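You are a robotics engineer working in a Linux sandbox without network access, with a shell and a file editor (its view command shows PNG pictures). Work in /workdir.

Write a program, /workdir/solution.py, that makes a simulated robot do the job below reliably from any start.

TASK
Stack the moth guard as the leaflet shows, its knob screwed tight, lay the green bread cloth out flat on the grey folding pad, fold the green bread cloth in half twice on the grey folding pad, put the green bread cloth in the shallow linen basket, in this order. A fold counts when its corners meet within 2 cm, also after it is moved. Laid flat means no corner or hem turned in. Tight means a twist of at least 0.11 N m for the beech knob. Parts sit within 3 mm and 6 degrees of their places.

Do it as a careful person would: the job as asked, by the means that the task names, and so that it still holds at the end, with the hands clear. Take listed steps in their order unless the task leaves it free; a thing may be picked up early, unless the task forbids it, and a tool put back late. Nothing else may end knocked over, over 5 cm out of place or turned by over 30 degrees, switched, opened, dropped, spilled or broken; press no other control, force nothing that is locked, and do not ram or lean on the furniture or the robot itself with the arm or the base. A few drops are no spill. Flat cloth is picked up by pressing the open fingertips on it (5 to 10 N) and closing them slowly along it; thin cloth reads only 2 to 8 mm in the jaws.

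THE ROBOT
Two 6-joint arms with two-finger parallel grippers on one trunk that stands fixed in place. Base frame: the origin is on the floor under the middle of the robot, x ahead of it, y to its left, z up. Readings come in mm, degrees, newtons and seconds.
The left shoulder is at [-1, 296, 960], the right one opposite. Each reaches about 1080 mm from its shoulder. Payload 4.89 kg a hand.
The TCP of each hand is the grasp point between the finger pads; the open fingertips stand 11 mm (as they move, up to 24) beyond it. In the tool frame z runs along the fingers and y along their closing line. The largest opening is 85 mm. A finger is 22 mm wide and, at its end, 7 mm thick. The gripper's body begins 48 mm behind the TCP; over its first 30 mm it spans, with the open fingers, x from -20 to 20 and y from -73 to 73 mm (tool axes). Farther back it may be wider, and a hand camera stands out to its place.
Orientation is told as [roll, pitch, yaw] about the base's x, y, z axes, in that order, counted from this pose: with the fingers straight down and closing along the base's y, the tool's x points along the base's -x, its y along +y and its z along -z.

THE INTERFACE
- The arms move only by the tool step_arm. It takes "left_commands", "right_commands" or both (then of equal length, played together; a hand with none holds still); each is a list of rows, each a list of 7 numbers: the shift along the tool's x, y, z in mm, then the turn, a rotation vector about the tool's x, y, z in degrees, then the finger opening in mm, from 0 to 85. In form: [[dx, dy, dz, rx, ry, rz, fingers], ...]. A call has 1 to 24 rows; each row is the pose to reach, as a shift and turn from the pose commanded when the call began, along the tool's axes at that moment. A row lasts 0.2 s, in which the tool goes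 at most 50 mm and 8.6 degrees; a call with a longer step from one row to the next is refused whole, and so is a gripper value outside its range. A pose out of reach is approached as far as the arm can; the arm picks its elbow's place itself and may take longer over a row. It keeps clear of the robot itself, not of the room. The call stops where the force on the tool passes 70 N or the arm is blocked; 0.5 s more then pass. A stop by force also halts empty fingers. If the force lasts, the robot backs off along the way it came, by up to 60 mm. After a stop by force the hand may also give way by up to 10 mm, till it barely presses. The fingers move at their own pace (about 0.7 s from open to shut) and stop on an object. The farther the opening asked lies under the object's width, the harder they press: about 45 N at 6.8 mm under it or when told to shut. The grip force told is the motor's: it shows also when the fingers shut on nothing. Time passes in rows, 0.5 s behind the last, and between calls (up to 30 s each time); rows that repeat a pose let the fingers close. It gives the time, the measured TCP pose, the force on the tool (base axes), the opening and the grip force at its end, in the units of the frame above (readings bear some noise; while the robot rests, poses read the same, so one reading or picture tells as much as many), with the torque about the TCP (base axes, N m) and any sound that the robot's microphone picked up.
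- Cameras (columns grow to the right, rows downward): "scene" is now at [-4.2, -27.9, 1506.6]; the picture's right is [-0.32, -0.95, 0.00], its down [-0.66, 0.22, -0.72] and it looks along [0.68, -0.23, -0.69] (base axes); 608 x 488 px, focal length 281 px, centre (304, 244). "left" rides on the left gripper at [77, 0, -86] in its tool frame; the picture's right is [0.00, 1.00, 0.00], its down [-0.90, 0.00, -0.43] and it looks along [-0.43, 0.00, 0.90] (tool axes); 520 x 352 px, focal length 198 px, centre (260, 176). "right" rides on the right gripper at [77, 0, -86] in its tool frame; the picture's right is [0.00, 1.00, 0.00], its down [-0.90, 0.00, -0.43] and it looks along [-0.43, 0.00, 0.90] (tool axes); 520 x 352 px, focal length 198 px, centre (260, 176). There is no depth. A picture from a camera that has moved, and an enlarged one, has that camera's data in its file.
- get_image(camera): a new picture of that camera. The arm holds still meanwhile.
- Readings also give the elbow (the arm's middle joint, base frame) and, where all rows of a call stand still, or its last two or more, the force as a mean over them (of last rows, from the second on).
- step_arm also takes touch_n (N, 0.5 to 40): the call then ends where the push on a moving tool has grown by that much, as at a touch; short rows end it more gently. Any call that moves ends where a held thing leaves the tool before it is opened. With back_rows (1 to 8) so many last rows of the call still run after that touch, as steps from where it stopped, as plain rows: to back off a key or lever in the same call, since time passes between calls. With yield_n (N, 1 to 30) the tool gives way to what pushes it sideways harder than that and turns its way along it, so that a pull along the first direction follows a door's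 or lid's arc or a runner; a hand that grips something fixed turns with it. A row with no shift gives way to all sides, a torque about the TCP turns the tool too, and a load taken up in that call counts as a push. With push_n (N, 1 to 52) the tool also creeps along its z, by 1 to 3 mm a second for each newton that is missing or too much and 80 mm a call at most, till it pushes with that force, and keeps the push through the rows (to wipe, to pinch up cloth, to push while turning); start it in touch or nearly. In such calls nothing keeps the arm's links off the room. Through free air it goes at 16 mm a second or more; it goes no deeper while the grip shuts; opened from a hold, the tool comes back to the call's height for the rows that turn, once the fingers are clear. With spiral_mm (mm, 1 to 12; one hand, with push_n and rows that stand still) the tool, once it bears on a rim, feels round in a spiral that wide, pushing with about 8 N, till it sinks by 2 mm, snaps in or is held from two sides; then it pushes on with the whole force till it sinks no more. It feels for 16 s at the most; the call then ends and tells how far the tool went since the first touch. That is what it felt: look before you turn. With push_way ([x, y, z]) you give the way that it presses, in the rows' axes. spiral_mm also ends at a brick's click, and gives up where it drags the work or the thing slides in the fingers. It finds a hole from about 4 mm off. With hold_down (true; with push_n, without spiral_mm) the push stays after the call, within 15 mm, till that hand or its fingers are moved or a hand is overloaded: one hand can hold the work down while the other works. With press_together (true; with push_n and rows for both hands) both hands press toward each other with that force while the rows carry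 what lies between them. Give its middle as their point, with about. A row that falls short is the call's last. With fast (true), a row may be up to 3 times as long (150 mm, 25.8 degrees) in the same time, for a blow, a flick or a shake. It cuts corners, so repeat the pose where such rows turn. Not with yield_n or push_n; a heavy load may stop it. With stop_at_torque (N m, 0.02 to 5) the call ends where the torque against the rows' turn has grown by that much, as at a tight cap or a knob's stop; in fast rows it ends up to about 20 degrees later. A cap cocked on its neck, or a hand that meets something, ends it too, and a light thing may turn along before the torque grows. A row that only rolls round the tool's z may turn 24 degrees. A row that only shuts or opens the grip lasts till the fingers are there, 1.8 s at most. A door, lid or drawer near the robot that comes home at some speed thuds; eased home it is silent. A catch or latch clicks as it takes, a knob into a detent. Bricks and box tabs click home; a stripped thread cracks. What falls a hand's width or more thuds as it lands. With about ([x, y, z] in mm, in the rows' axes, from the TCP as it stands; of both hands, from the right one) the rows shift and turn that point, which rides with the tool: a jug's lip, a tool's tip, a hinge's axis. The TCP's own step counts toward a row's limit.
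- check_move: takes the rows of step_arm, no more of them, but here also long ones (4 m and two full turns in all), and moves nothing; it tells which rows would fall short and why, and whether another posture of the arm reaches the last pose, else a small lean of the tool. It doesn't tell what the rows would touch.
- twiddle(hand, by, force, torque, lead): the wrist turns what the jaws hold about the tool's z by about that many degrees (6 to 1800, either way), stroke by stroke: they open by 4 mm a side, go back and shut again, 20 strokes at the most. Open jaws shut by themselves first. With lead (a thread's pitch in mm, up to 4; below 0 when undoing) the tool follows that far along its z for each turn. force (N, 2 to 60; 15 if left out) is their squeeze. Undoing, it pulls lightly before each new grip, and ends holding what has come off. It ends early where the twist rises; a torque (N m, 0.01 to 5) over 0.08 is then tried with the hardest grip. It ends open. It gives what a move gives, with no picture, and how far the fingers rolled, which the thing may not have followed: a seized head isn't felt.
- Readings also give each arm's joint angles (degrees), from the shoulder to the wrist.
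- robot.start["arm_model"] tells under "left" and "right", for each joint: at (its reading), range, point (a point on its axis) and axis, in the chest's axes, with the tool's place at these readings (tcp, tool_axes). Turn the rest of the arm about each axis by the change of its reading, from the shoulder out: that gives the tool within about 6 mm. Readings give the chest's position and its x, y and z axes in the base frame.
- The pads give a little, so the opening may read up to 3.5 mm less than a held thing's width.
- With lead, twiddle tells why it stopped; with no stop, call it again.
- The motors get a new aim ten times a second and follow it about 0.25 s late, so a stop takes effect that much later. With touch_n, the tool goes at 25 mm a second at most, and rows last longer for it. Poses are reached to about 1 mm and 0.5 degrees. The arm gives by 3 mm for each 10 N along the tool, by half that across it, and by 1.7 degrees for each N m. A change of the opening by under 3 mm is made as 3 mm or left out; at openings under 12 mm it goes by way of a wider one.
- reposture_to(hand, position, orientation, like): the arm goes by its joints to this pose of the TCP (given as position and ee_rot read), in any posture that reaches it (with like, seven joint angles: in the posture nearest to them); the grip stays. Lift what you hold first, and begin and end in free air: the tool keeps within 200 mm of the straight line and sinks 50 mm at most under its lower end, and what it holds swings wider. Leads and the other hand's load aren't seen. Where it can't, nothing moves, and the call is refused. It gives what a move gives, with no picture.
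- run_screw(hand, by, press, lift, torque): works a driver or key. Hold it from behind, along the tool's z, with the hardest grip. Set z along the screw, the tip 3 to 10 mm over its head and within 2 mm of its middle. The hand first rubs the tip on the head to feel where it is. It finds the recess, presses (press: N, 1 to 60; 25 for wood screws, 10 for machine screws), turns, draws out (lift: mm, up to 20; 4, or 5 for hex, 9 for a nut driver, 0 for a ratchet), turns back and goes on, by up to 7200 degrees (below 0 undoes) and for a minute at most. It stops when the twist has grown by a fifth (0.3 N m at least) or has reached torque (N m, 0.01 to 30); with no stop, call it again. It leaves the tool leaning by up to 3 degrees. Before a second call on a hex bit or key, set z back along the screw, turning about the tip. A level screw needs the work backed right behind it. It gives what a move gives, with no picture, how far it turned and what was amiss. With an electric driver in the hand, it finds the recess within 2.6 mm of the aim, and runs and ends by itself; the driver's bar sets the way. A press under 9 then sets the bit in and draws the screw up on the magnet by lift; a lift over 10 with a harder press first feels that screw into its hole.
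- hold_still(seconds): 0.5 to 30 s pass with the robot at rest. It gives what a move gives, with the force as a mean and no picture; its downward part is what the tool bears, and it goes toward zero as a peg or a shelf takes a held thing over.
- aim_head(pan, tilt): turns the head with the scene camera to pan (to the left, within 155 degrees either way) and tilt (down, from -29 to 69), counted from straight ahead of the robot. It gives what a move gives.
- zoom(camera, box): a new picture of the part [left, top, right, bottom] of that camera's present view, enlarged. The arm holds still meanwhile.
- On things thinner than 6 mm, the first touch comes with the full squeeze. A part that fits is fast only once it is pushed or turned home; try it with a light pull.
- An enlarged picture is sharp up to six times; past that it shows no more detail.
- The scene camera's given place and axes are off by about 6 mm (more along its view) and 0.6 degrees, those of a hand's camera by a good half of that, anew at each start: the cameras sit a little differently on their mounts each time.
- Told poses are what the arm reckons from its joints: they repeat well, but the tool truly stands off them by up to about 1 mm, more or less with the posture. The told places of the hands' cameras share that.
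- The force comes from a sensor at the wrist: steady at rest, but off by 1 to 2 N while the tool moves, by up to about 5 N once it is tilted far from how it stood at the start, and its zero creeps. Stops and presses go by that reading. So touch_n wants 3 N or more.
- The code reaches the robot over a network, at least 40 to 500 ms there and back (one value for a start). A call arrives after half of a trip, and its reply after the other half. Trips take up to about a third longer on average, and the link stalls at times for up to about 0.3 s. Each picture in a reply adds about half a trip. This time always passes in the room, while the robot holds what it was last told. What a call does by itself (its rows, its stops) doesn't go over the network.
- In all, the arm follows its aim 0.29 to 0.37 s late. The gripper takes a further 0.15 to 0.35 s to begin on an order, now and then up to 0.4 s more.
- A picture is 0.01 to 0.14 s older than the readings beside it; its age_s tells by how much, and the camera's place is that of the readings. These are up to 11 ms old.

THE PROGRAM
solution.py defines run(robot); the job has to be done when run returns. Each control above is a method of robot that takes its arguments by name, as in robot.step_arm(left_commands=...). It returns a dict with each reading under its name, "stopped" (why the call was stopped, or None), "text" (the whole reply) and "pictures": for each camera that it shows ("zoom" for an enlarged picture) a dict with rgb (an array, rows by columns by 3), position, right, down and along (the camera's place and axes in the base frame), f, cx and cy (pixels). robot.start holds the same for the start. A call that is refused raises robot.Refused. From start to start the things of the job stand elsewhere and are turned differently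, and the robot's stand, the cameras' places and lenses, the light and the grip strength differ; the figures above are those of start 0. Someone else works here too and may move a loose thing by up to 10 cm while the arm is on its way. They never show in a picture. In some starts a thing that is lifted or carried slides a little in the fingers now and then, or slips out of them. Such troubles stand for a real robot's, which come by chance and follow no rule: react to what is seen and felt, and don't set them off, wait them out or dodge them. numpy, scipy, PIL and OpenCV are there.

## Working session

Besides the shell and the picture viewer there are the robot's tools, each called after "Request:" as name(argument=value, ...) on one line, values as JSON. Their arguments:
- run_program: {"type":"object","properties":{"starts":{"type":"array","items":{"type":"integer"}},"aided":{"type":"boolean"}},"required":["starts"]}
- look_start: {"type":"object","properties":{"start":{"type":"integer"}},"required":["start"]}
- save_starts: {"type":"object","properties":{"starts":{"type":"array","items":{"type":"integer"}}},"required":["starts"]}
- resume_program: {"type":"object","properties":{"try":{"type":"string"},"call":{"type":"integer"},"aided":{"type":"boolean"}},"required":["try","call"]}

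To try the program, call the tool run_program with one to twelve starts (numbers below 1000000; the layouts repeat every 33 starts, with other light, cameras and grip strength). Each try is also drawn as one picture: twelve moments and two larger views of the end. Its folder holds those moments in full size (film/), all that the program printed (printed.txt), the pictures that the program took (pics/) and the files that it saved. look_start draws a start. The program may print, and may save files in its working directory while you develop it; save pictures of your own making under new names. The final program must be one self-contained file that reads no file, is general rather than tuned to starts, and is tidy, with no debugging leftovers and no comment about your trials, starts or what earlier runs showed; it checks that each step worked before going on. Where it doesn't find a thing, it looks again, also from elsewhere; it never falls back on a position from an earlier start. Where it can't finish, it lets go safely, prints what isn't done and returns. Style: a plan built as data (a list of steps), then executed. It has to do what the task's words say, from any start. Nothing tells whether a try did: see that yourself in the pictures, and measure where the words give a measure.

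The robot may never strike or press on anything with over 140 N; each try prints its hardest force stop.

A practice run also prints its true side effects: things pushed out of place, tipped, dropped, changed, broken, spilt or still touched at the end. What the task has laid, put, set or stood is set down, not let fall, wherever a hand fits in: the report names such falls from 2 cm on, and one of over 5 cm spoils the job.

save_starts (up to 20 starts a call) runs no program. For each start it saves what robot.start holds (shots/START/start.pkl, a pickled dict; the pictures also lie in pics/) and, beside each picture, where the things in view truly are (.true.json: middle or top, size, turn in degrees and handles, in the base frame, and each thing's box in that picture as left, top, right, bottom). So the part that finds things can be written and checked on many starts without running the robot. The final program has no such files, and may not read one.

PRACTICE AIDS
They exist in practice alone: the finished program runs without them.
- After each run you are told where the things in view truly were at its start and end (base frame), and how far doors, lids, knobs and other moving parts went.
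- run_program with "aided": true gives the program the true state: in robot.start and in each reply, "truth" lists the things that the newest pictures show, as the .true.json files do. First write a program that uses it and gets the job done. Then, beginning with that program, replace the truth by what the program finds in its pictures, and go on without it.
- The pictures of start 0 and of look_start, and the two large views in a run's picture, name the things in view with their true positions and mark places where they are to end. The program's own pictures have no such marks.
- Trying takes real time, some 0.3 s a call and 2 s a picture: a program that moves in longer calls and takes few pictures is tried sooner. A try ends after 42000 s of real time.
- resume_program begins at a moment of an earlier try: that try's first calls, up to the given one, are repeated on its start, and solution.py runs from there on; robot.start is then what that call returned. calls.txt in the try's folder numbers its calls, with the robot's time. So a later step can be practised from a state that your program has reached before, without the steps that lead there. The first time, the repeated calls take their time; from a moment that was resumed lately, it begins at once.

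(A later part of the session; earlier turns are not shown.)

```bash
cd /workdir && ls -la . src exp tools && wc -l src/*.py
```

```text
.:
total 124
drwxr-xr-x 11 agent agent  4096 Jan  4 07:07 .
drwxr-xr-x 22 root  root   4096 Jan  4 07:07 ..
drwxr-xr-x  2 agent agent  4096 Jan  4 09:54 __pycache__
drwxr-xr-x  2 agent agent  4096 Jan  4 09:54 exp
drwxr-xr-x  2 agent agent  4096 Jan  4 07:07 pics
drwxr-xr-x 34 agent agent  4096 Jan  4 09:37 runs
drwxr-xr-x 44 agent agent  4096 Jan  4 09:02 shots
-rw-r--r--  1 agent agent 77084 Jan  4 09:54 solution.py
drwxr-xr-x  2 agent agent  4096 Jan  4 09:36 src
drwxr-xr-x  3 agent agent  4096 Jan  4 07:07 start0
drwxr-xr-x  2 agent agent  4096 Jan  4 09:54 tools
drwxr-xr-x  2 agent agent  4096 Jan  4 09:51 view

exp:
total 60
drwxr-xr-x  2 agent agent 4096 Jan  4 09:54 .
drwxr-xr-x 11 agent agent 4096 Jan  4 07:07 ..
-rw-r--r--  1 agent agent 1093 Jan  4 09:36 c1.py
-rw-r--r--  1 agent agent 3247 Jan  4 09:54 c2.py
-rw-r--r--  1 agent agent 1463 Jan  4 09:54 common.py
-rw-r--r--  1 agent agent 1559 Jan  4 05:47 e1.py
-rw-r--r--  1 agent agent 1555 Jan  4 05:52 e2.py
-rw-r--r--  1 agent agent 3941 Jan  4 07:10 e3.py
-rw-r--r--  1 agent agent 4586 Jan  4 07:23 e4.py
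-rw-r--r--  1 agent agent 7161 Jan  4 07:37 g1.py
-rw-r--r--  1 agent agent  959 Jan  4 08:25 g2.py
-rw-r--r--  1 agent agent 1958 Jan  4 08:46 g3.py
-rw-r--r--  1 agent agent 1147 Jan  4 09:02 g4.py

src:
total 92
drwxr-xr-x  2 agent agent  4096 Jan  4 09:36 .
drwxr-xr-x 11 agent agent  4096 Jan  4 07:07 ..
-rw-r--r--  1 agent agent 14229 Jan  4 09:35 a_base.py
-rw-r--r--  1 agent agent  8409 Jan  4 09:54 b_room.py
-rw-r--r--  1 agent agent 10297 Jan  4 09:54 c_see.py
-rw-r--r--  1 agent agent  5684 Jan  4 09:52 d_outline.py
-rw-r--r--  1 agent agent  3322 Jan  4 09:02 dev.py
-rw-r--r--  1 agent agent 20013 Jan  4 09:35 e_guard.py
-rw-r--r--  1 agent agent 10420 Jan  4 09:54 f_cloth.py

tools:
total 44
drwxr-xr-x  2 agent agent 4096 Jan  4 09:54 .
drwxr-xr-x 11 agent agent 4096 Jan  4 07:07 ..
-rw-r--r--  1 agent agent  835 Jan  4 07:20 calls.py
-rwxr-xr-x  1 agent agent  161 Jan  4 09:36 dev.sh
-rw-r--r--  1 agent agent 1521 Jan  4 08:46 lib.py
-rwxr-xr-x  1 agent agent  293 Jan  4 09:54 logs.sh
-rwxr-xr-x  1 agent agent  140 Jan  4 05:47 mk.sh
-rw-r--r--  1 agent agent  637 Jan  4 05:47 mont.py
-rw-r--r--  1 agent agent 1273 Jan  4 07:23 showout.py
-rw-r--r--  1 agent agent  271 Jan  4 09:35 sub.py
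-rw-r--r--  1 agent agent 1163 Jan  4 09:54 tops.py
  304 src/a_base.py
  153 src/b_room.py
  196 src/c_see.py
  104 src/d_outline.py
   61 src/dev.py
  355 src/e_guard.py
  203 src/f_cloth.py
 1376 total
```

```bash
cd /workdir && cat src/a_base.py src/c_see.py
```

```text
import copy
import math
import random
from collections import namedtuple

import cv2
import numpy as np
from scipy import ndimage
from scipy.spatial.transform import Rotation

UP = np.array([0.0, 0.0, 1.0])
FINGERS_DOWN = np.diag([-1.0, 1.0, -1.0])
HANDS = ("left", "right")
BASKET_HEIGHT = 46.0


class Miss(Exception):
    """An attempt at a step did not work out."""


# ---------------------------------------------------------------- geometry

def unit(v):
    v = np.asarray(v, float)
    return v / max(np.linalg.norm(v), 1e-9)


def norm(v):
    return float(np.linalg.norm(v))


def at_height(p, z):
    return np.array([p[0], p[1], z], float)


def heading(deg):
    return np.array([math.cos(math.radians(deg)), math.sin(math.radians(deg)), 0.0])


def bearing(v):
    return math.degrees(math.atan2(v[1], v[0]))


def wrap(deg, period=360.0):
    return (deg + period / 2) % period - period / 2


def turn(axis, deg):
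    return Rotation.from_rotvec(unit(axis) * deg, degrees=True).as_matrix()


def turn_vector(matrix):
    return Rotation.from_matrix(matrix).as_rotvec(degrees=True)


def tool_axes(yaw, lean=0.0, toward=None):
    """Fingers down and turned by yaw, then leaned so that they point toward a bearing."""
    axes = turn(UP, yaw) @ FINGERS_DOWN
    if lean:
        axes = turn(np.cross(heading(yaw if toward is None else toward), UP), lean) @ axes
    return axes


def finger_length(opening):
    """How far the fingertips stand beyond the TCP."""
    return 24 - 13 * (opening / 85) ** 1.9


class Picture:
    """A camera picture with its pinhole model."""

    def __init__(self, data):
        self.rgb = np.ascontiguousarray(data["rgb"])
        self.position = np.array(data["position"], float)
        self.axes = np.array([unit(data[k]) for k in ("right", "down", "along")])
        self.f = float(data["f"])
        self.centre = np.array([data["cx"], data["cy"]], float) - 0.5
        self.size = np.array(self.rgb.shape[1::-1])
        self.free = np.ones(self.rgb.shape[:2], bool)

    def pixel(self, points):
        local = (np.asarray(points, float) - self.position) @ self.axes.T
        return self.centre + self.f * local[..., :2] / np.maximum(local[..., 2:], 1e-3)

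    def ray(self, pixels):
        flat = (np.asarray(pixels, float) - self.centre) / self.f
        rays = np.concatenate([flat, np.ones_like(flat[..., :1])], -1) @ self.axes
        return rays / np.linalg.norm(rays, axis=-1, keepdims=True)

    def on_plane(self, pixels, z):
        rays = self.ray(pixels)
        return self.position + rays * (z - self.position[2]) / rays[..., 2:]

    def hide_hand(self, p, axes, opening):
        """Marks the pixels that the camera's own gripper covers."""
        half, tip = opening / 2, finger_length(opening)
        blocks = [(12, [(half - 1, tip + 1), (half + 8, tip + 1), (half - 1, tip - 40), (half + 9, tip - 40)]),
                  (19, [(half + 2, tip - 24), (half + 16, tip - 24), (half - 6, tip - 44), (8, -56), (73, -56)]),
                  (20, [(0, -46), (40, -46), (0, -70), (73, -70)])]
        covered = np.zeros(self.free.shape, np.uint8)
        for depth, outline in blocks:
            for side in (1, -1):
                corners = np.array([(x, side * y, z) for y, z in outline for x in (depth, -depth)])
                cv2.fillConvexPoly(covered, cv2.convexHull(self.pixel(p + corners @ axes.T).astype(np.int32)), 1)
        self.free = covered == 0


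# ---------------------------------------------------------------- the arms

class Reach:
    """Inverse kinematics of one arm in the posture that it starts in."""

    def __init__(self, model, chest):
        point, axis = np.array(model["point"], float), np.array(model["axis"], float)
        self.base = point[0] + chest
        self.range = np.array(model["range"], float)
        across = unit(axis[1])
        flat = lambda v: v - across * (v @ across)
        self.upper, self.fore = norm(flat(point[3] - point[1])), norm(flat(point[4] - point[3]))
        self.offset = (point[5] - point[0]) @ across
        self.side = np.sign(self.offset)
        tcp, along = np.array(model["tcp"], float), np.array(model["tool_axes"], float)[2]
        self.hand = (tcp - point[5]) @ along
        self.wrist = abs((tcp - point[5]) @ unit(axis[5]))

    def solve(self, p, axes):
        """The spare reach in mm and the joint angles, with the places of the wrist."""
        centre = p - self.hand * axes[:, 2]
        d = centre - self.base
        radius = max(norm(d[:2]), abs(self.offset) + 1)
        azimuth = bearing(d) - math.degrees(math.asin(self.offset / radius))
        out, across = heading(azimuth), heading(azimuth + 90)
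        w = unit(np.cross(axes[:, 2], across))
        joint = centre - self.wrist * w
        x, z = (joint - self.base) @ out, joint[2] - self.base[2]
        span = math.hypot(x, z)
        cosine = (span ** 2 - self.upper ** 2 - self.fore ** 2) / (2 * self.upper * self.fore)
        elbow = math.acos(np.clip(cosine, -1, 1))
        inner = math.atan2(self.fore * math.sin(elbow), self.upper + self.fore * math.cos(elbow))
        shoulder = 90 - math.degrees(math.atan2(z, x) + inner)
        pitch = shoulder + math.degrees(elbow) + math.degrees(math.atan2(w[2], w @ out))
        roll = 90 - self.side * math.degrees(math.asin(np.clip(axes[:, 2] @ across, -1, 1)))
        spin = self.side * math.degrees(math.atan2(w @ axes[:, 1], -w @ axes[:, 0]))
        angles = np.array([self.side * azimuth, shoulder, 0, math.degrees(elbow), pitch, roll, spin])
        return self.upper + self.fore - span, angles, centre, joint - self.offset * across

    def margin(self, p, axes):
        """How comfortably a pose is reached; below zero it is not."""
        spare, angles, _, _ = self.solve(np.asarray(p, float), axes)
        room = np.minimum(angles - self.range[:, 0], self.range[:, 1] - angles)[[0, 1, 4, 5, 6]]
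        return min(spare - 6, 3 * (room.min() - 4), 3 * (66 - abs(angles[5] - 90)))

    def nearest(self, p, axes, spare=4):
        """The place, drawn toward the shoulder as far as it is out of reach."""
        return p + 1.3 * min(0, self.solve(p, axes)[0] - spare) * unit(at_height(p - self.base, 0))

    def between(self, start, end):
        """Poses on the straight line from one pose to another that turn the wrist within its range."""
        ends = []
        for p, axes in (start, end):
            a = self.solve(p, axes)[1]
            ends.append(np.radians([self.side * a[0], a[4] - a[1] - a[3], self.side * (90 - a[5]), self.side * a[6]]))
        count = math.ceil(np.abs(ends[1] - ends[0]).max() / math.radians(35))
        poses = []
        for t in np.arange(1, count) / max(count, 1):
            azimuth, pitch, roll, spin = ends[0] + t * (ends[1] - ends[0])
            out = heading(math.degrees(azimuth))
            across = np.cross(UP, out)
            w = math.cos(pitch) * out + math.sin(pitch) * UP
            z = math.sin(roll) * across + math.cos(roll) * np.cross(across, w)
            x = -math.cos(spin) * w - math.sin(spin) * np.cross(z, w)
            p, axes = start[0] + t * (end[0] - start[0]), np.column_stack([x, np.cross(z, x), z])
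            poses.append((self.nearest(p, axes, 20), axes))
        return poses + [end]

    def balls(self, p, axes, opening):
        """Balls (centre and radius) that cover the hand, its camera and the wrist."""
        tip, half = finger_length(opening), opening / 2
        hand = [(0, 0, -72, 30), (0, 0, -108, 40), (0, 0, -150, 41), (0, 0, -195, 43), (0, 0, -250, 52),
                (50, 0, -100, 13), (82, 0, -97, 22)]
        for s in (1, -1):
            hand += [(6, s * (half + 3), tip - 6, 6), (-6, s * (half + 3), tip - 6, 6), (0, s * half, tip - 20, 11),
                     (0, s * (half + 8), tip - 40, 14), (0, s * (0.7 * half + 22), -42, 20),
                     (0, s * (0.4 * half + 36), -62, 21)]
        hand = np.array(hand, float)
        _, angles, centre, joint = self.solve(p, axes)
        across = self.offset * heading(self.side * angles[0] + 90)
        wrist = [(*(joint + t * across), 52) for t in (0, 0.5, 1)] + [(*(joint + across + centre) / 2, 44)]
        return np.vstack([np.column_stack([p + hand[:, :3] @ axes.T, hand[:, 3]]), wrist])


class Body:
    """The robot's controls in terms of poses in the base frame."""

    def __init__(self, robot):
        self.robot = robot
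        self.state = dict(robot.start)
        chest = np.array(self.state["chest position"], float)
        self.reach = {h: Reach(self.state["arm_model"][h], chest) for h in HANDS}
        self.aim = {h: self.pose(h) for h in HANDS}
        self.opening = {h: min(85.0, self.width(h)) for h in HANDS}
        self.first = {h: (Picture(robot.start["pictures"][h]), self.pose(h), self.width(h)) for h in HANDS}
        self.camera_offset = {h: np.zeros(3) for h in HANDS}

    def pose(self, hand):
        angles = self.state[hand + "_ee_rot"]
        axes = Rotation.from_euler("xyz", angles, degrees=True).as_matrix() @ FINGERS_DOWN
        return np.array(self.state[hand + "_position"], float), axes

    def width(self, hand):
        return float(self.state[hand + "_grip_width"])

    def force(self, hand):
        return np.array(self.state[hand + "_wrist_force"], float)

    def call(self, name, **arguments):
        reply = getattr(self.robot, name)(**{key: value for key, value in arguments.items() if value is not None})
        self.state.update(reply)
        return reply

    def play(self, poses, **options):
        """One call: poses maps a hand to its rows (position, axes, opening)."""
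        for hand, rows in poses.items():
            p0, axes0 = self.aim[hand]
            options[hand + "_commands"] = [
                [round(float(v), 3) for v in (*(axes0.T @ (p - p0)), *turn_vector(axes0.T @ axes), opening)]
                for p, axes, opening in rows]
        reply = self.call("step_arm", **options)
        bent = reply["stopped"] or any(k in options for k in ("push_n", "yield_n"))
        for hand, rows in poses.items():
            p, axes, self.opening[hand] = rows[-1]
            here, facing = self.pose(hand)
            astray = norm(here - p) > 3 or norm(turn_vector(facing.T @ axes)) > 2
            self.aim[hand] = (here, facing) if bent or astray else (np.array(p, float), axes)
        if reply["stopped"] and "asked" not in reply["stopped"]:
            raise Miss(reply["stopped"])
        return reply

    def travel(self, ways, pace=42.0, **options):
        """Moves hands together through waypoints (position, axes, opening); None keeps a value."""
        last = {h: (*self.aim[h], self.opening[h]) for h in ways}
        rows = {h: [] for h in ways}
        for leg in range(max(map(len, ways.values()))):
            goal = {h: tuple(old if new is None else new for old, new in zip(last[h], way[min(leg, len(way) - 1)]))
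                    for h, way in ways.items()}
            swing = {h: turn_vector(last[h][1].T @ goal[h][1]) for h in ways}
            count = 1
            for h in ways:
                shift = norm(goal[h][0] - last[h][0])
                spin = 22 if shift < 1e-3 and norm(swing[h][:2]) < 1e-3 else 8
                count = max(count, math.ceil(max(shift / pace, norm(swing[h]) / spin) - 1e-6))
            for h in ways:
                for t in np.arange(1, count + 1) / count:
                    rows[h].append((last[h][0] + t * (goal[h][0] - last[h][0]),
                                    last[h][1] @ Rotation.from_rotvec(t * swing[h], degrees=True).as_matrix(),
                                    goal[h][2]))
            last = goal
        total = len(next(iter(rows.values())))
        chunk = math.ceil(total / math.ceil(total / 24))
        for first in range(0, total, chunk):
            reply = self.play({h: r[first:first + chunk] for h, r in rows.items()}, **options)
            if reply["stopped"]:
                break
            if any(norm(self.pose(h)[0] - r[first:first + chunk][-1][0]) > 20 for h, r in rows.items()):
                raise Miss("a hand did not reach its place")
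        return reply

    def route(self, hand, stops):
        """Waypoints through the stops (position, axes, opening) that keep the wrist within its range."""
        way, last = [], self.aim[hand]
        for p, axes, opening in stops:
            goal = (last[0] if p is None else p, last[1] if axes is None else axes)
            way += [(*pose, opening) for pose in self.reach[hand].between(last, goal)]
            last = goal
        return way

    def go(self, hand, p=None, axes=None, opening=None, **options):
        return self.travel({hand: self.route(hand, [(p, axes, opening)])}, **options)

    def camera(self, hand, pose):
        """Where a hand's camera is, and its axes, with the tool at a pose."""
        picture, (p, axes), _ = self.first[hand]
        change = pose[1] @ axes.T
        return pose[0] + change @ (picture.position - p) + pose[1] @ self.camera_offset[hand], picture.axes @ change.T

    def look(self, camera, point=None, radius=None):
        """A new picture, enlarged round a point if one is given."""
        if camera not in HANDS:
            return Picture(self.call("get_image", camera=camera)["pictures"][camera])
        p, axes = self.pose(camera)
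        if point is None:
            picture = Picture(self.call("get_image", camera=camera)["pictures"][camera])
        else:
            whole = copy.copy(self.first[camera][0])
            whole.position, whole.axes = self.camera(camera, (p, axes))
            sight = unit(point - whole.position)
            marks = whole.pixel([point + s * radius * unit(np.cross(sight, a)) for a in whole.axes[:2] for s in (1, -1)])
            size = whole.size * np.clip((np.ptp(marks, axis=0) / whole.size).max(), 1 / 6, 0.98)
            corner = np.clip((marks.min(0) + marks.max(0) - size) / 2, 0, whole.size - size)
            box = [round(float(v)) for v in (*corner, *(corner + size))]
            picture = Picture(self.call("zoom", camera=camera, box=box)["pictures"]["zoom"])
        picture.position += axes @ self.camera_offset[camera]
        picture.hide_hand(p, axes, self.width(camera))
        return picture


# ---------------------------------------------------------------- seeing

PAD_EDGE_BIAS = np.array([-0.3, 0.0, -1.4])


def log_colours(rgb, blur=0.7):
    """Brightness, green over red and green over blue, all as logarithms."""
    logs = np.log(cv2.GaussianBlur(rgb.astype(np.float32), (0, 0), blur) + 6)
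    return logs.mean(-1), logs[..., 1] - logs[..., 0], logs[..., 1] - logs[..., 2]


def disc(radius):
    return cv2.getStructuringElement(cv2.MORPH_ELLIPSE, (2 * int(radius) + 1,) * 2)


def opened(mask, radius):
    return cv2.morphologyEx(mask.astype(np.uint8), cv2.MORPH_OPEN, disc(radius)) > 0


def closed(mask, radius):
    return cv2.morphologyEx(mask.astype(np.uint8), cv2.MORPH_CLOSE, disc(radius)) > 0


def largest(mask):
    labels, count = ndimage.label(mask)
    return labels == 1 + np.argmax(np.bincount(labels.ravel())[1:]) if count else mask


def sample(image, pixels):
    return ndimage.map_coordinates(image, [pixels[..., 1], pixels[..., 0]], order=1, mode="nearest")


def left_of(v):
    return np.stack([-v[..., 1], v[..., 0]], -1)


def blurred(image, sigma):
    return cv2.GaussianBlur(np.asarray(image, np.float32), (0, 0), sigma)


def slopes(image, sigma):
    """The steps of an image along its columns and rows, scaled so that an edge gives its height."""
    down, across = np.gradient(blurred(image, sigma))
    return 2.5 * sigma * across, 2.5 * sigma * down


def tint(rgb, name):
    """How strongly each pixel has a colour."""
    light, over_red, over_blue = log_colours(rgb)
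    return {"red": -over_red + 0.6 * np.minimum(over_blue, 0), "purple": -over_blue - 0.4 * np.maximum(over_red, 0),
            "yellow": over_blue - over_red / 2, "brown": over_blue / 2 - over_red, "dark": -light,
            "green": np.minimum(over_red + 0.45 * over_blue, 2 * over_blue + 0.45 * over_red + 0.1),
            "slate": -np.log(blurred(rgb.max(-1), 0.7) + 6)}[name]


class Plan:
    """One or several pictures redrawn on a level plane; columns run along x, rows along y."""

    def __init__(self, pictures, centre, half, cell=1.0):
        self.origin, self.z, self.cell = np.array(centre[:2], float) - half, centre[2], cell
        steps = np.arange(0, 2 * half + cell / 2, cell)
        self.xy = np.stack(np.meshgrid(steps, steps), -1) + self.origin
        colours, weights = [], []
        for picture in pictures if isinstance(pictures, list) else [pictures]:
            pixels = picture.pixel(np.dstack([self.xy, np.full(self.xy.shape[:2], self.z)])).astype(np.float32)
            coarse = 0.4 * cell * picture.f / norm(picture.position - centre)
            rgb = cv2.GaussianBlur(picture.rgb, (0, 0), coarse) if coarse > 0.6 else picture.rgb
            depth = cv2.distanceTransform(np.pad(picture.free, 1).astype(np.uint8), cv2.DIST_L2, 3)[1:-1, 1:-1]
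            colours.append(cv2.remap(rgb, pixels, None, cv2.INTER_CUBIC, borderMode=cv2.BORDER_REPLICATE))
            weights.append(cv2.remap(depth, pixels, None, cv2.INTER_NEAREST)[..., None].astype(float) ** 8 + 1e-3)
        self.rgb = np.rint(sum(c * w for c, w in zip(colours, weights)) / sum(weights)).astype(np.uint8)
        self.seen = sum(weights)[..., 0] > 0.1

    def point(self, row, column):
        return np.array([*(self.origin + self.cell * np.array([column, row])), self.z])


def table_height(pictures, centre, heights):
    """The height of the level plane on which the pictures agree best."""
    scores = []
    for z in heights:
        plans = [Plan(picture, at_height(centre, z), 480, 5.0) for picture in pictures]
        edges = []
        for plan in plans:
            steps = np.dstack([s for channel in log_colours(plan.rgb) for s in slopes(channel, 1.5)])
            inside = ndimage.binary_erosion(plan.seen, iterations=4)[..., None]
            edges.append(inside * steps / (np.linalg.norm(steps, axis=-1, keepdims=True) + 0.15))
        scores.append(sum((a * b).sum() for k, a in enumerate(edges) for b in edges[:k]))
    return float(heights[np.argmax(scores)])


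class Square:
    """A square on the table that has more of a colour than what is round it."""

    def __init__(self, picture, near, within, sides, colour):
        plan = Plan(picture, near, within + 0.72 * sides[1], 3.0)
        image, size = tint(plan.rgb, colour), len(plan.rgb)
        inside = ndimage.binary_erosion(plan.seen, iterations=3).astype(np.float32)
        allowed = np.linalg.norm(plan.xy - near[:2], axis=-1) < within
        self.score = -1.0
        for yaw in np.arange(-45, 45, 1.0):
            spin = cv2.getRotationMatrix2D(((size - 1) / 2,) * 2, yaw, 1)
            dx, dy = slopes(cv2.warpAffine(image, spin, (size, size), borderMode=cv2.BORDER_REPLICATE), 1.0)
            weight = cv2.warpAffine(inside, spin, (size, size)) / (np.hypot(dx, dy) + 0.15)
            for half in range(int(sides[0] / 6), int(sides[1] / 6) + 1):
                ends, flanks = cv2.blur(dx * weight, (1, 2 * half + 1)), cv2.blur(dy * weight, (2 * half + 1, 1))
                score = (np.roll(ends, half, 1) - np.roll(ends, -half, 1)
                         + np.roll(flanks, half, 0) - np.roll(flanks, -half, 0)) * allowed / 4
                row, column = np.unravel_index(np.argmax(score), score.shape)
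                if score[row, column] > self.score:
                    self.score, self.yaw, self.half = float(score[row, column]), yaw, 3.0 * half
                    self.centre = plan.point(*(cv2.invertAffineTransform(spin) @ [column, row, 1])[::-1])
        self.x, self.y = heading(self.yaw), heading(self.yaw + 90)

    def at(self, x, y, z=0.0):
        return self.centre + x * self.x + y * self.y + z * UP

    def local(self, points):
        return (np.asarray(points)[..., :2] - self.centre[:2]) @ np.array([self.x[:2], self.y[:2]]).T


def round_things(picture, near, within, cell, radii, colour):
    """Circles on a level plane as (score, centre, radius), the plainest first; any edge counts without a colour."""
    plan = Plan(picture, near, within + radii[1] + 4 * cell, cell)
    inside = ndimage.binary_erosion(plan.seen, iterations=2)
    if colour:
        dx, dy = slopes(tint(plan.rgb, colour), 1.3)
        field, order = -(dx + 1j * dy) / (np.hypot(dx, dy) + 0.1), 1
    else:
        steps = [dx + 1j * dy for dx, dy in (slopes(channel, 1.1) for channel in log_colours(plan.rgb))]
        field, order = sum(s * s for s in steps) / (sum(np.abs(s) ** 2 for s in steps) + 0.07 ** 2), 2
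    field = field * inside
    sizes, scores = np.arange(radii[0], radii[1] + 0.01, 0.7 * cell), []
    for radius in sizes / cell:
        span = np.arange(-int(radius) - 2, int(radius) + 3)
        offset = span + 1j * span[:, None]
        rim = np.maximum(0, 1 - np.abs(np.abs(offset) - radius))
        kernel = rim / rim.sum() * np.exp(1j * order * np.angle(offset))
        scores.append(sum(cv2.filter2D(part(field).astype(np.float32), -1, part(kernel).astype(np.float32))
                          for part in (np.real, np.imag)))
    best, which = np.max(scores, 0), np.argmax(scores, 0)
    peaks = (best == ndimage.maximum_filter(best, int(2.4 * radii[0] / cell) | 1)) & (best > 0.2)
    found = []
    for row, column in np.argwhere(peaks & (np.linalg.norm(plan.xy - near[:2], axis=-1) < within)):
        fine = [(a - c) / (2 * (a - 2 * b + c) - 1e-9)
                for a, b, c in (best[row - 1:row + 2, column], best[row, column - 1:column + 2])]
        found.append((float(best[row, column]), plan.point(row + fine[0], column + fine[1]), sizes[which[row, column]]))
    return sorted(found, key=lambda circle: -circle[0])


def camera_offset(views):
    """How far a hand's camera sits off its told place, in tool axes, from the edges of the dark finger pads."""
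    edges = []
    for picture, (p, axes), width in views:
        light, tip = log_colours(picture.rgb)[0], finger_length(width)
        marks = []
        for side in (1, -1):
            y = side * width / 2
            marks += [((x, y, tip), (0, -side, 0)) for x in np.linspace(-10, 10, 12)]
            marks += [((-11, y, tip - back), (0, -side, 0)) for back in np.linspace(2, 22, 12)]
            marks += [((11, y + side * out, tip), (0, 0, 1.3)) for out in np.linspace(0.5, 5, 10)]
        points, outward = np.array(marks).transpose(1, 0, 2)
        edges.append((picture, light, axes, p + points @ axes.T, outward @ axes.T))
    best = np.zeros(3)
    for span, count in ((14.0, 29), (1.5, 16)):
        steps = np.linspace(-span, span, count)
        offsets = best + np.stack(np.meshgrid(steps, steps, steps), -1).reshape(-1, 3)
        score = 0
        for picture, light, axes, points, outward in edges:
            moved = points - (offsets @ axes.T)[:, None]
            outside, inside = (np.exp(sample(light, picture.pixel(moved + s * outward))) for s in (0.5, -0.5))
            score = score + np.tanh((outside - inside) / 70).reshape(len(offsets), 2, -1).mean(2)
        best = offsets[np.argmax(score.min(1) + score.mean(1))]
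    return best + PAD_EDGE_BIAS


def upright_rod(pictures, near, heights, radius):
    """Where a thin upright rod stands, from its two edges in pictures from different sides; and how plain it is."""
    steps = np.arange(-14, 14, 0.2)
    places = np.stack(np.meshgrid(steps, steps), -1) + near[:2]
    across, scores = np.arange(-26, 26, 0.1), []
    for picture in pictures:
        sight = near[:2] - picture.position[:2]
        side = np.r_[left_of(unit(sight)), 0]
        pixels = picture.pixel(at_height(near, 0) + across[:, None] * side + np.linspace(*heights, 40)[:, None, None] * UP)
        step = np.linalg.norm([slopes(sample(c, pixels), 2.5)[0] for c in log_colours(picture.rgb)], axis=0)
        edge = (step / (step + 0.2)).mean(0)
        reach = places - picture.position[:2]
        scale = norm(sight) / (reach @ unit(sight))
        edges = [np.interp((reach @ side[:2] + s * radius) * scale, across, edge) for s in (1, -1)]
        beyond = [np.interp((reach @ side[:2] + s * (radius + 1.3)) * scale, across, edge) for s in (1, -1)]
        scores.append(0.6 * np.min(edges, 0) + 0.4 * np.mean(edges, 0) - 0.6 * np.max(beyond, 0))
    best = np.unravel_index(np.argmax(np.sum(scores, 0)), places.shape[:2])
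    return at_height(places[best], near[2]), min(score[best] for score in scores)
```

```bash
cd /workdir && cat src/d_outline.py src/b_room.py
```

```text
# ---------------------------------------------------------------- seeing the cloth

class Corner:
    """A true corner of the cloth with the hems that leave it, anticlockwise (+1) and clockwise (-1)."""

    def __init__(self, tip, hems):
        self.tip, self.hems = tip, hems
        self.way = {s: unit(h[min(len(h) - 1, 22)] - tip) for s, h in hems.items()}
        self.inward = unit(self.way[1] + self.way[-1])
        self.length = {s: 2.0 * (len(h) - 1) for s, h in hems.items()}


class Outline:
    """The cloth from above: its rim every 2 mm, which parts of that are hem, and its true corners."""

    def __init__(self, picture, centre):
        plan = self.plan = Plan(picture, centre, 340)
        light, over_red, over_blue = log_colours(plan.rgb)
        green = over_red + 0.45 * over_blue
        middle = plan.seen & (np.abs(plan.xy - centre[:2]).max(-1) < 215)
        plain = np.percentile(green[middle], 20)
        tinted = green[middle & (green > plain + 0.14)]
        full = np.median(tinted) if tinted.size > 500 else plain + 0.3
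        self.green = (green - plain) / (full - plain)
        self.light = light
        dyed = opened((self.green > 0.45) & plan.seen, 1)
        dyed = ndimage.binary_propagation(opened(self.green > 0.7, 4) & plan.seen, mask=closed(dyed, 9)) & dyed
        self.mask = ndimage.binary_fill_holes(largest(closed(dyed, 13)))
        self.area = float(self.mask.sum())
        self.corners = []
        if self.area < 3000:
            return
        self.whole = not (ndimage.binary_dilation(self.mask, iterations=3) & ~plan.seen).any()
        self.middle = plan.xy[self.mask].mean(0)
        self.stripes = self.mask & opened(self.green < 0.4, 2)
        self.rim = self._trace()
        self.hem = self._hem_contrast()
        self.corners = self._find_corners()

    def _trace(self):
        found, _ = cv2.findContours(self.mask.astype(np.uint8), cv2.RETR_EXTERNAL, cv2.CHAIN_APPROX_NONE)
        rim = found[0][:, 0].astype(float)
        if cv2.contourArea(found[0], True) < 0:
            rim = rim[::-1]
        rim = ndimage.gaussian_filter1d(rim, 1.5, axis=0, mode="wrap")
        loop = np.vstack([rim, rim[:1]])
        run = np.r_[0, np.cumsum(np.linalg.norm(np.diff(loop, axis=0), axis=1))]
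        marks = np.linspace(0, run[-1], int(run[-1] / 2), endpoint=False)
        return np.stack([np.interp(marks, run, loop[:, k]) for k in (0, 1)], -1) + self.plan.origin

    def _hem_contrast(self):
        """How plainly the stitched line of a hem runs beside each point of the rim."""
        smooth = ndimage.gaussian_filter1d(self.rim, 2.0, axis=0, mode="wrap")
        ahead = np.roll(smooth, -2, 0) - np.roll(smooth, 2, 0)
        inward = left_of(ahead) / np.maximum(np.linalg.norm(ahead, axis=1, keepdims=True), 1e-6)
        depths = np.arange(2.0, 18.1, 0.5)
        strip = sample(self.light, smooth[:, None] + inward[:, None] * depths[:, None] - self.plan.origin)
        line = np.minimum(strip[:, :-14], strip[:, 14:]) - strip[:, 7:-7]
        line = ndimage.median_filter(ndimage.maximum_filter1d(line, 3, axis=1), (9, 1), mode="wrap")
        return line.max(1)

    def _find_corners(self):
        rim, count = self.rim, len(self.rim)
        ahead, behind = np.roll(rim, -12, 0) - np.roll(rim, -2, 0), np.roll(rim, 2, 0) - np.roll(rim, 12, 0)
        bend = np.degrees(np.arctan2((left_of(behind) * ahead).sum(1), (behind * ahead).sum(1)))
        jut = np.linalg.norm(rim - (np.roll(rim, 6, 0) + np.roll(rim, -6, 0)) / 2, axis=1) * np.sign(bend)
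        peaks = np.flatnonzero((jut == ndimage.maximum_filter1d(jut, 15, mode="wrap")) & (bend > 58) & (bend < 122))
        kinks = (np.abs(bend) > 33) & (np.abs(jut) == ndimage.maximum_filter1d(np.abs(jut), 9, mode="wrap"))
        hemmed = self.hem > 0.035
        lost = ~ndimage.minimum_filter1d(ndimage.maximum_filter1d(hemmed, 13, mode="wrap"), 13, mode="wrap")
        corners = []
        for peak in peaks:
            hems = {}
            for sense in (1, -1):
                order = (peak + sense * np.arange(min(count - 1, 190))) % count
                stops = np.flatnonzero((kinks | lost)[order[8:]])
                end = 8 + stops[0] if len(stops) else len(order) - 1
                near = np.flatnonzero(kinks[order[end:end + 8]])
                end += near[0] if len(near) else 0
                if end >= 16 and hemmed[order[7:16]].mean() > 0.6:
                    hems[sense] = rim[order[:end + 1]]
            if len(hems) == 2:
                corner = Corner(rim[peak], hems)
                spot = np.linalg.norm(self.plan.xy - corner.tip - 52 * corner.inward, axis=-1) < 36
                if self.stripes[spot].mean() > 0.06:
                    corners.append(corner)
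        return corners


def hanging_cloth(pictures, grip, floor):
    """The points, 3 mm apart, within a few mm of which all the pictures show cloth hanging under a grip."""
    steps = np.arange(-150, 151, 3.0)
    points = np.stack(np.meshgrid(grip[0] + steps, grip[1] + steps, np.arange(floor, grip[2] - 30, 3.0)), -1)
    filled = np.ones(points.shape[:3], bool)
    for picture in pictures:
        green, over_red = tint(picture.rgb, "green"), log_colours(picture.rgb)[1]
        dyed = (green > np.median(green[picture.free]) + 0.12) & (over_red > np.median(over_red[picture.free]) + 0.04)
        cloth = cv2.dilate(closed(opened(dyed, 1), 11).astype(np.uint8), disc(3)) > 0
        pixels = np.rint(picture.pixel(points[filled])).astype(int)
        column, row = np.clip(pixels, 0, picture.size - 1).T
        filled[filled] = cloth[row, column] & (pixels[:, 0] == column) & (pixels[:, 1] == row)
    return points[largest(filled)]


# ---------------------------------------------------------------- the table and what stands on it

class Room:
    """The table, pad and basket; what a hand must keep clear of is listed as upright posts (x, y, top, radius)."""

    def __init__(self, body):
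        self.body = body
        self.z = np.mean([body.pose(h)[0][2] for h in HANDS]) - 320
        self.pad = self.basket = None
        self.posts = {}

    def clearance(self, hand, p, axes, opening, ignore=()):
        """The gap in mm between a hand at a pose and the nearest thing."""
        balls = self.body.reach[hand].balls(np.asarray(p, float), axes, opening)
        gap = (balls[:, 2] - balls[:, 3])[balls[:, 3] > 15].min() - self.z
        posts = [post for name, group in self.posts.items() if name not in ignore for post in group]
        if posts:
            posts = np.array(posts, float)
            beside = np.linalg.norm(balls[:, None, :2] - posts[:, :2], axis=-1) - posts[:, 3]
            above = balls[:, 2:3] - posts[:, 2]
            apart = np.where((beside > 0) & (above > 0), np.hypot(beside, above), np.maximum(beside, above))
            gap = min(gap, (apart - balls[:, 3:]).min())
        return float(gap)

    def ease(self, hand, poses, opening, ignore=()):
        """The least of spare reach and clearance over some poses; below zero they will not do."""
        return min(min(self.body.reach[hand].margin(p, axes), self.clearance(hand, p, axes, opening, ignore))
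                   for p, axes in poses)

    def twist(self, hand, pose):
        """How far the wrist has to roll to get to a pose."""
        solve = self.body.reach[hand].solve
        return abs(solve(*pose)[1][6] - solve(*self.body.aim[hand])[1][6])

    def over(self, hand, p, axes, opening=None, height=225):
        """Waypoints up to a height above the table, across and down to a pose."""
        here, facing = self.body.aim[hand]
        stops = []
        for place, turned, wide in ((here, facing, None), (p, axes, opening)):
            if place[2] < self.z + height - 10:
                stops.append((self.body.reach[hand].nearest(at_height(place, self.z + height), turned), turned, wide))
        return self.body.route(hand, stops + [(p, axes, opening)])

    def hop(self, hand, p, axes, opening=None, height=225, **options):
        return self.body.travel({hand: self.over(hand, p, axes, opening, height)}, **options)

    def park(self, *hands):
        """Takes hands out of the way, each in front of its own shoulder."""
        ways = {}
        for hand in hands:
            reach = self.body.reach[hand]
            place = at_height(reach.base + [380, -60 * reach.side, 0], self.z + 330)
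            if norm(self.body.aim[hand][0] - place) > 40:
                ways[hand] = self.over(hand, place, tool_axes(0), 85)
        if ways:
            self.body.travel(ways)

    def view(self, hand, point, distance, radius=None, leans=(-6, 4, -16, 14, -26, 24, -38, 36), yaws=range(-180, 180, 30)):
        """A picture of a point from as nearly above as the hand gets."""
        poses = []
        for lean in leans:
            for yaw in yaws:
                axes = tool_axes(yaw, lean)
                camera = self.body.camera(hand, (np.zeros(3), axes))[0]
                pose = point - distance * (axes @ unit([-0.115, 0, 1])) - camera, axes
                cost = abs(lean + 6) + 0.08 * self.twist(hand, pose) - 10 * min(0, self.ease(hand, [pose], 85) - 8)
                poses.append((cost, pose))
        self.hop(hand, *min(poses, key=lambda option: option[0])[1], 85)
        return self.body.look(hand, point, radius) if radius else self.body.look(hand)

    def sweep(self, point, height=450):
        """Two enlarged pictures from one place of the right hand's camera that together show the whole pad."""
        body, pictures = self.body, []
        stances = [tool_axes(self.pad.yaw, lean) for lean in (-8, 12)]
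        stances = [(body.camera("right", (np.zeros(3), axes))[0], axes) for axes in stances]
        eye = point - 95 * self.pad.x + height * UP
        eye = body.reach["right"].nearest(eye - stances[0][0], stances[0][1], 8) + stances[0][0]
        for (camera, axes), ahead in zip(stances, (-135, 100)):
            self.hop("right", eye - camera, axes, 85)
            pictures.append(body.look("right", point + ahead * self.pad.x, 195))
        return pictures

    def green_heaps(self, picture, near, half):
        """The middles of green patches on the table, the largest first."""
        plan = Plan(picture, at_height(near, self.z + 30), half, 4.0)
        green = tint(plan.rgb, "green")
        mask = plan.seen & (green - ndimage.median_filter(green[::8, ::8], 15).repeat(8, 0).repeat(8, 1)
                            [:len(green), :len(green)] > 0.14)
        labels, count = ndimage.label(opened(closed(mask, 3), 4))
        patches = sorted((plan.xy[labels == k + 1] for k in range(count)), key=len, reverse=True)
        return [patch for patch in patches if len(patch) > 250]

    def calibrate(self):
        """Finds where the hand cameras sit, from their own fingers seen against several backgrounds."""
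        body = self.body
        self.park(*HANDS)
        views = {h: [body.first[h]] for h in HANDS}
        body.camera_offset = {h: np.zeros(3) for h in HANDS}
        for yaw in (110, 55, -50, 0):
            body.travel({h: [(None, tool_axes(yaw * body.reach[h].side), 85)] for h in HANDS})
            for hand in HANDS:
                views[hand].append((body.look(hand), body.pose(hand), body.width(hand)))
        body.camera_offset = {h: camera_offset(views[h]) for h in HANDS}

    def survey(self):
        """Finds the table's height, the pad under the cloth and the basket."""
        self.park(*HANDS)
        heaps = self.green_heaps(self.body.look("scene"), np.array([520.0, 0, 0]), 680)
        ahead = [np.array([760.0, y, self.z]) for y in (-300, -80, -520)]
        for near in [at_height(heap.mean(0), self.z) for heap in heaps[:2]] + ahead:
            pictures = [self.view("right", near + [-70, y, 0], 500, leans=(0, 10, 20, 30), yaws=(0,)) for y in (0, -240)]
            z = table_height(pictures, near, self.z + np.arange(-130, 130, 4.0))
            pad = Square(pictures[0], at_height(near, z), 190, (390, 490), "slate")
            heaps = self.green_heaps(pictures[0], pad.centre, 300)
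            if pad.score > 0.2 and heaps:
                break
        else:
            raise Miss("the pad with the cloth is not in sight")
        self.posts["cloth"] = [(*xy, z + 85, 16) for xy in heaps[0][::24]]
        self.z = z
        self.z = self.touch(pad)
        pad = self.pad = Square(pictures[0], at_height(pad.centre, self.z), 40, (390, 490), "slate")
        self.posts["leaflet"] = [(*pad.at(pad.half + back, y)[:2], self.z + top, 30)
                                 for y in range(-304, 305, 38) for back, top in ((0, 110), (45, 280))]
        self.find_basket(pictures[1])
        self.park("right")

    def find_basket(self, picture=None):
        """Looks for the basket beside the pad."""
        near = self.basket.centre if self.basket else self.pad.at(0, -self.pad.half - 160, BASKET_HEIGHT)
        for shift in ((0, 0), (-80, 60), (80, -60), (-60, -120)):
            picture = picture or self.view("right", near + [*shift, 0], 400)
            basket = Square(picture, near, 190, (220, 315), "brown")
            if basket.score > 0.38:
                self.basket = basket
                edge = np.linspace(-1, 1, 17) * basket.half
                self.posts["basket"] = [(*basket.at(*xy)[:2], self.z + BASKET_HEIGHT + 5, 9) for along in edge
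                                        for side in edge[[0, -1]] for xy in ((along, side), (side, along))]
                return
            picture = None
        raise Miss("the basket is not in sight")

    def touch(self, pad):
        """The pad's height, felt on a bare spot."""
        axes = tool_axes(0)
        spots = [pad.at(x, y, finger_length(0)) for x in (-180, -120, -50) for y in range(-120, 121, 40)]
        spot = max(spots, key=lambda p: self.ease("right", [(p, axes)], 0))
        self.hop("right", spot + 24 * UP, axes, 0)
        if not self.body.go("right", spot - 48 * UP, touch_n=3, pace=2)["stopped"]:
            raise Miss("the pad is not where it was seen")
        return self.body.pose("right")[0][2] - finger_length(0)
```

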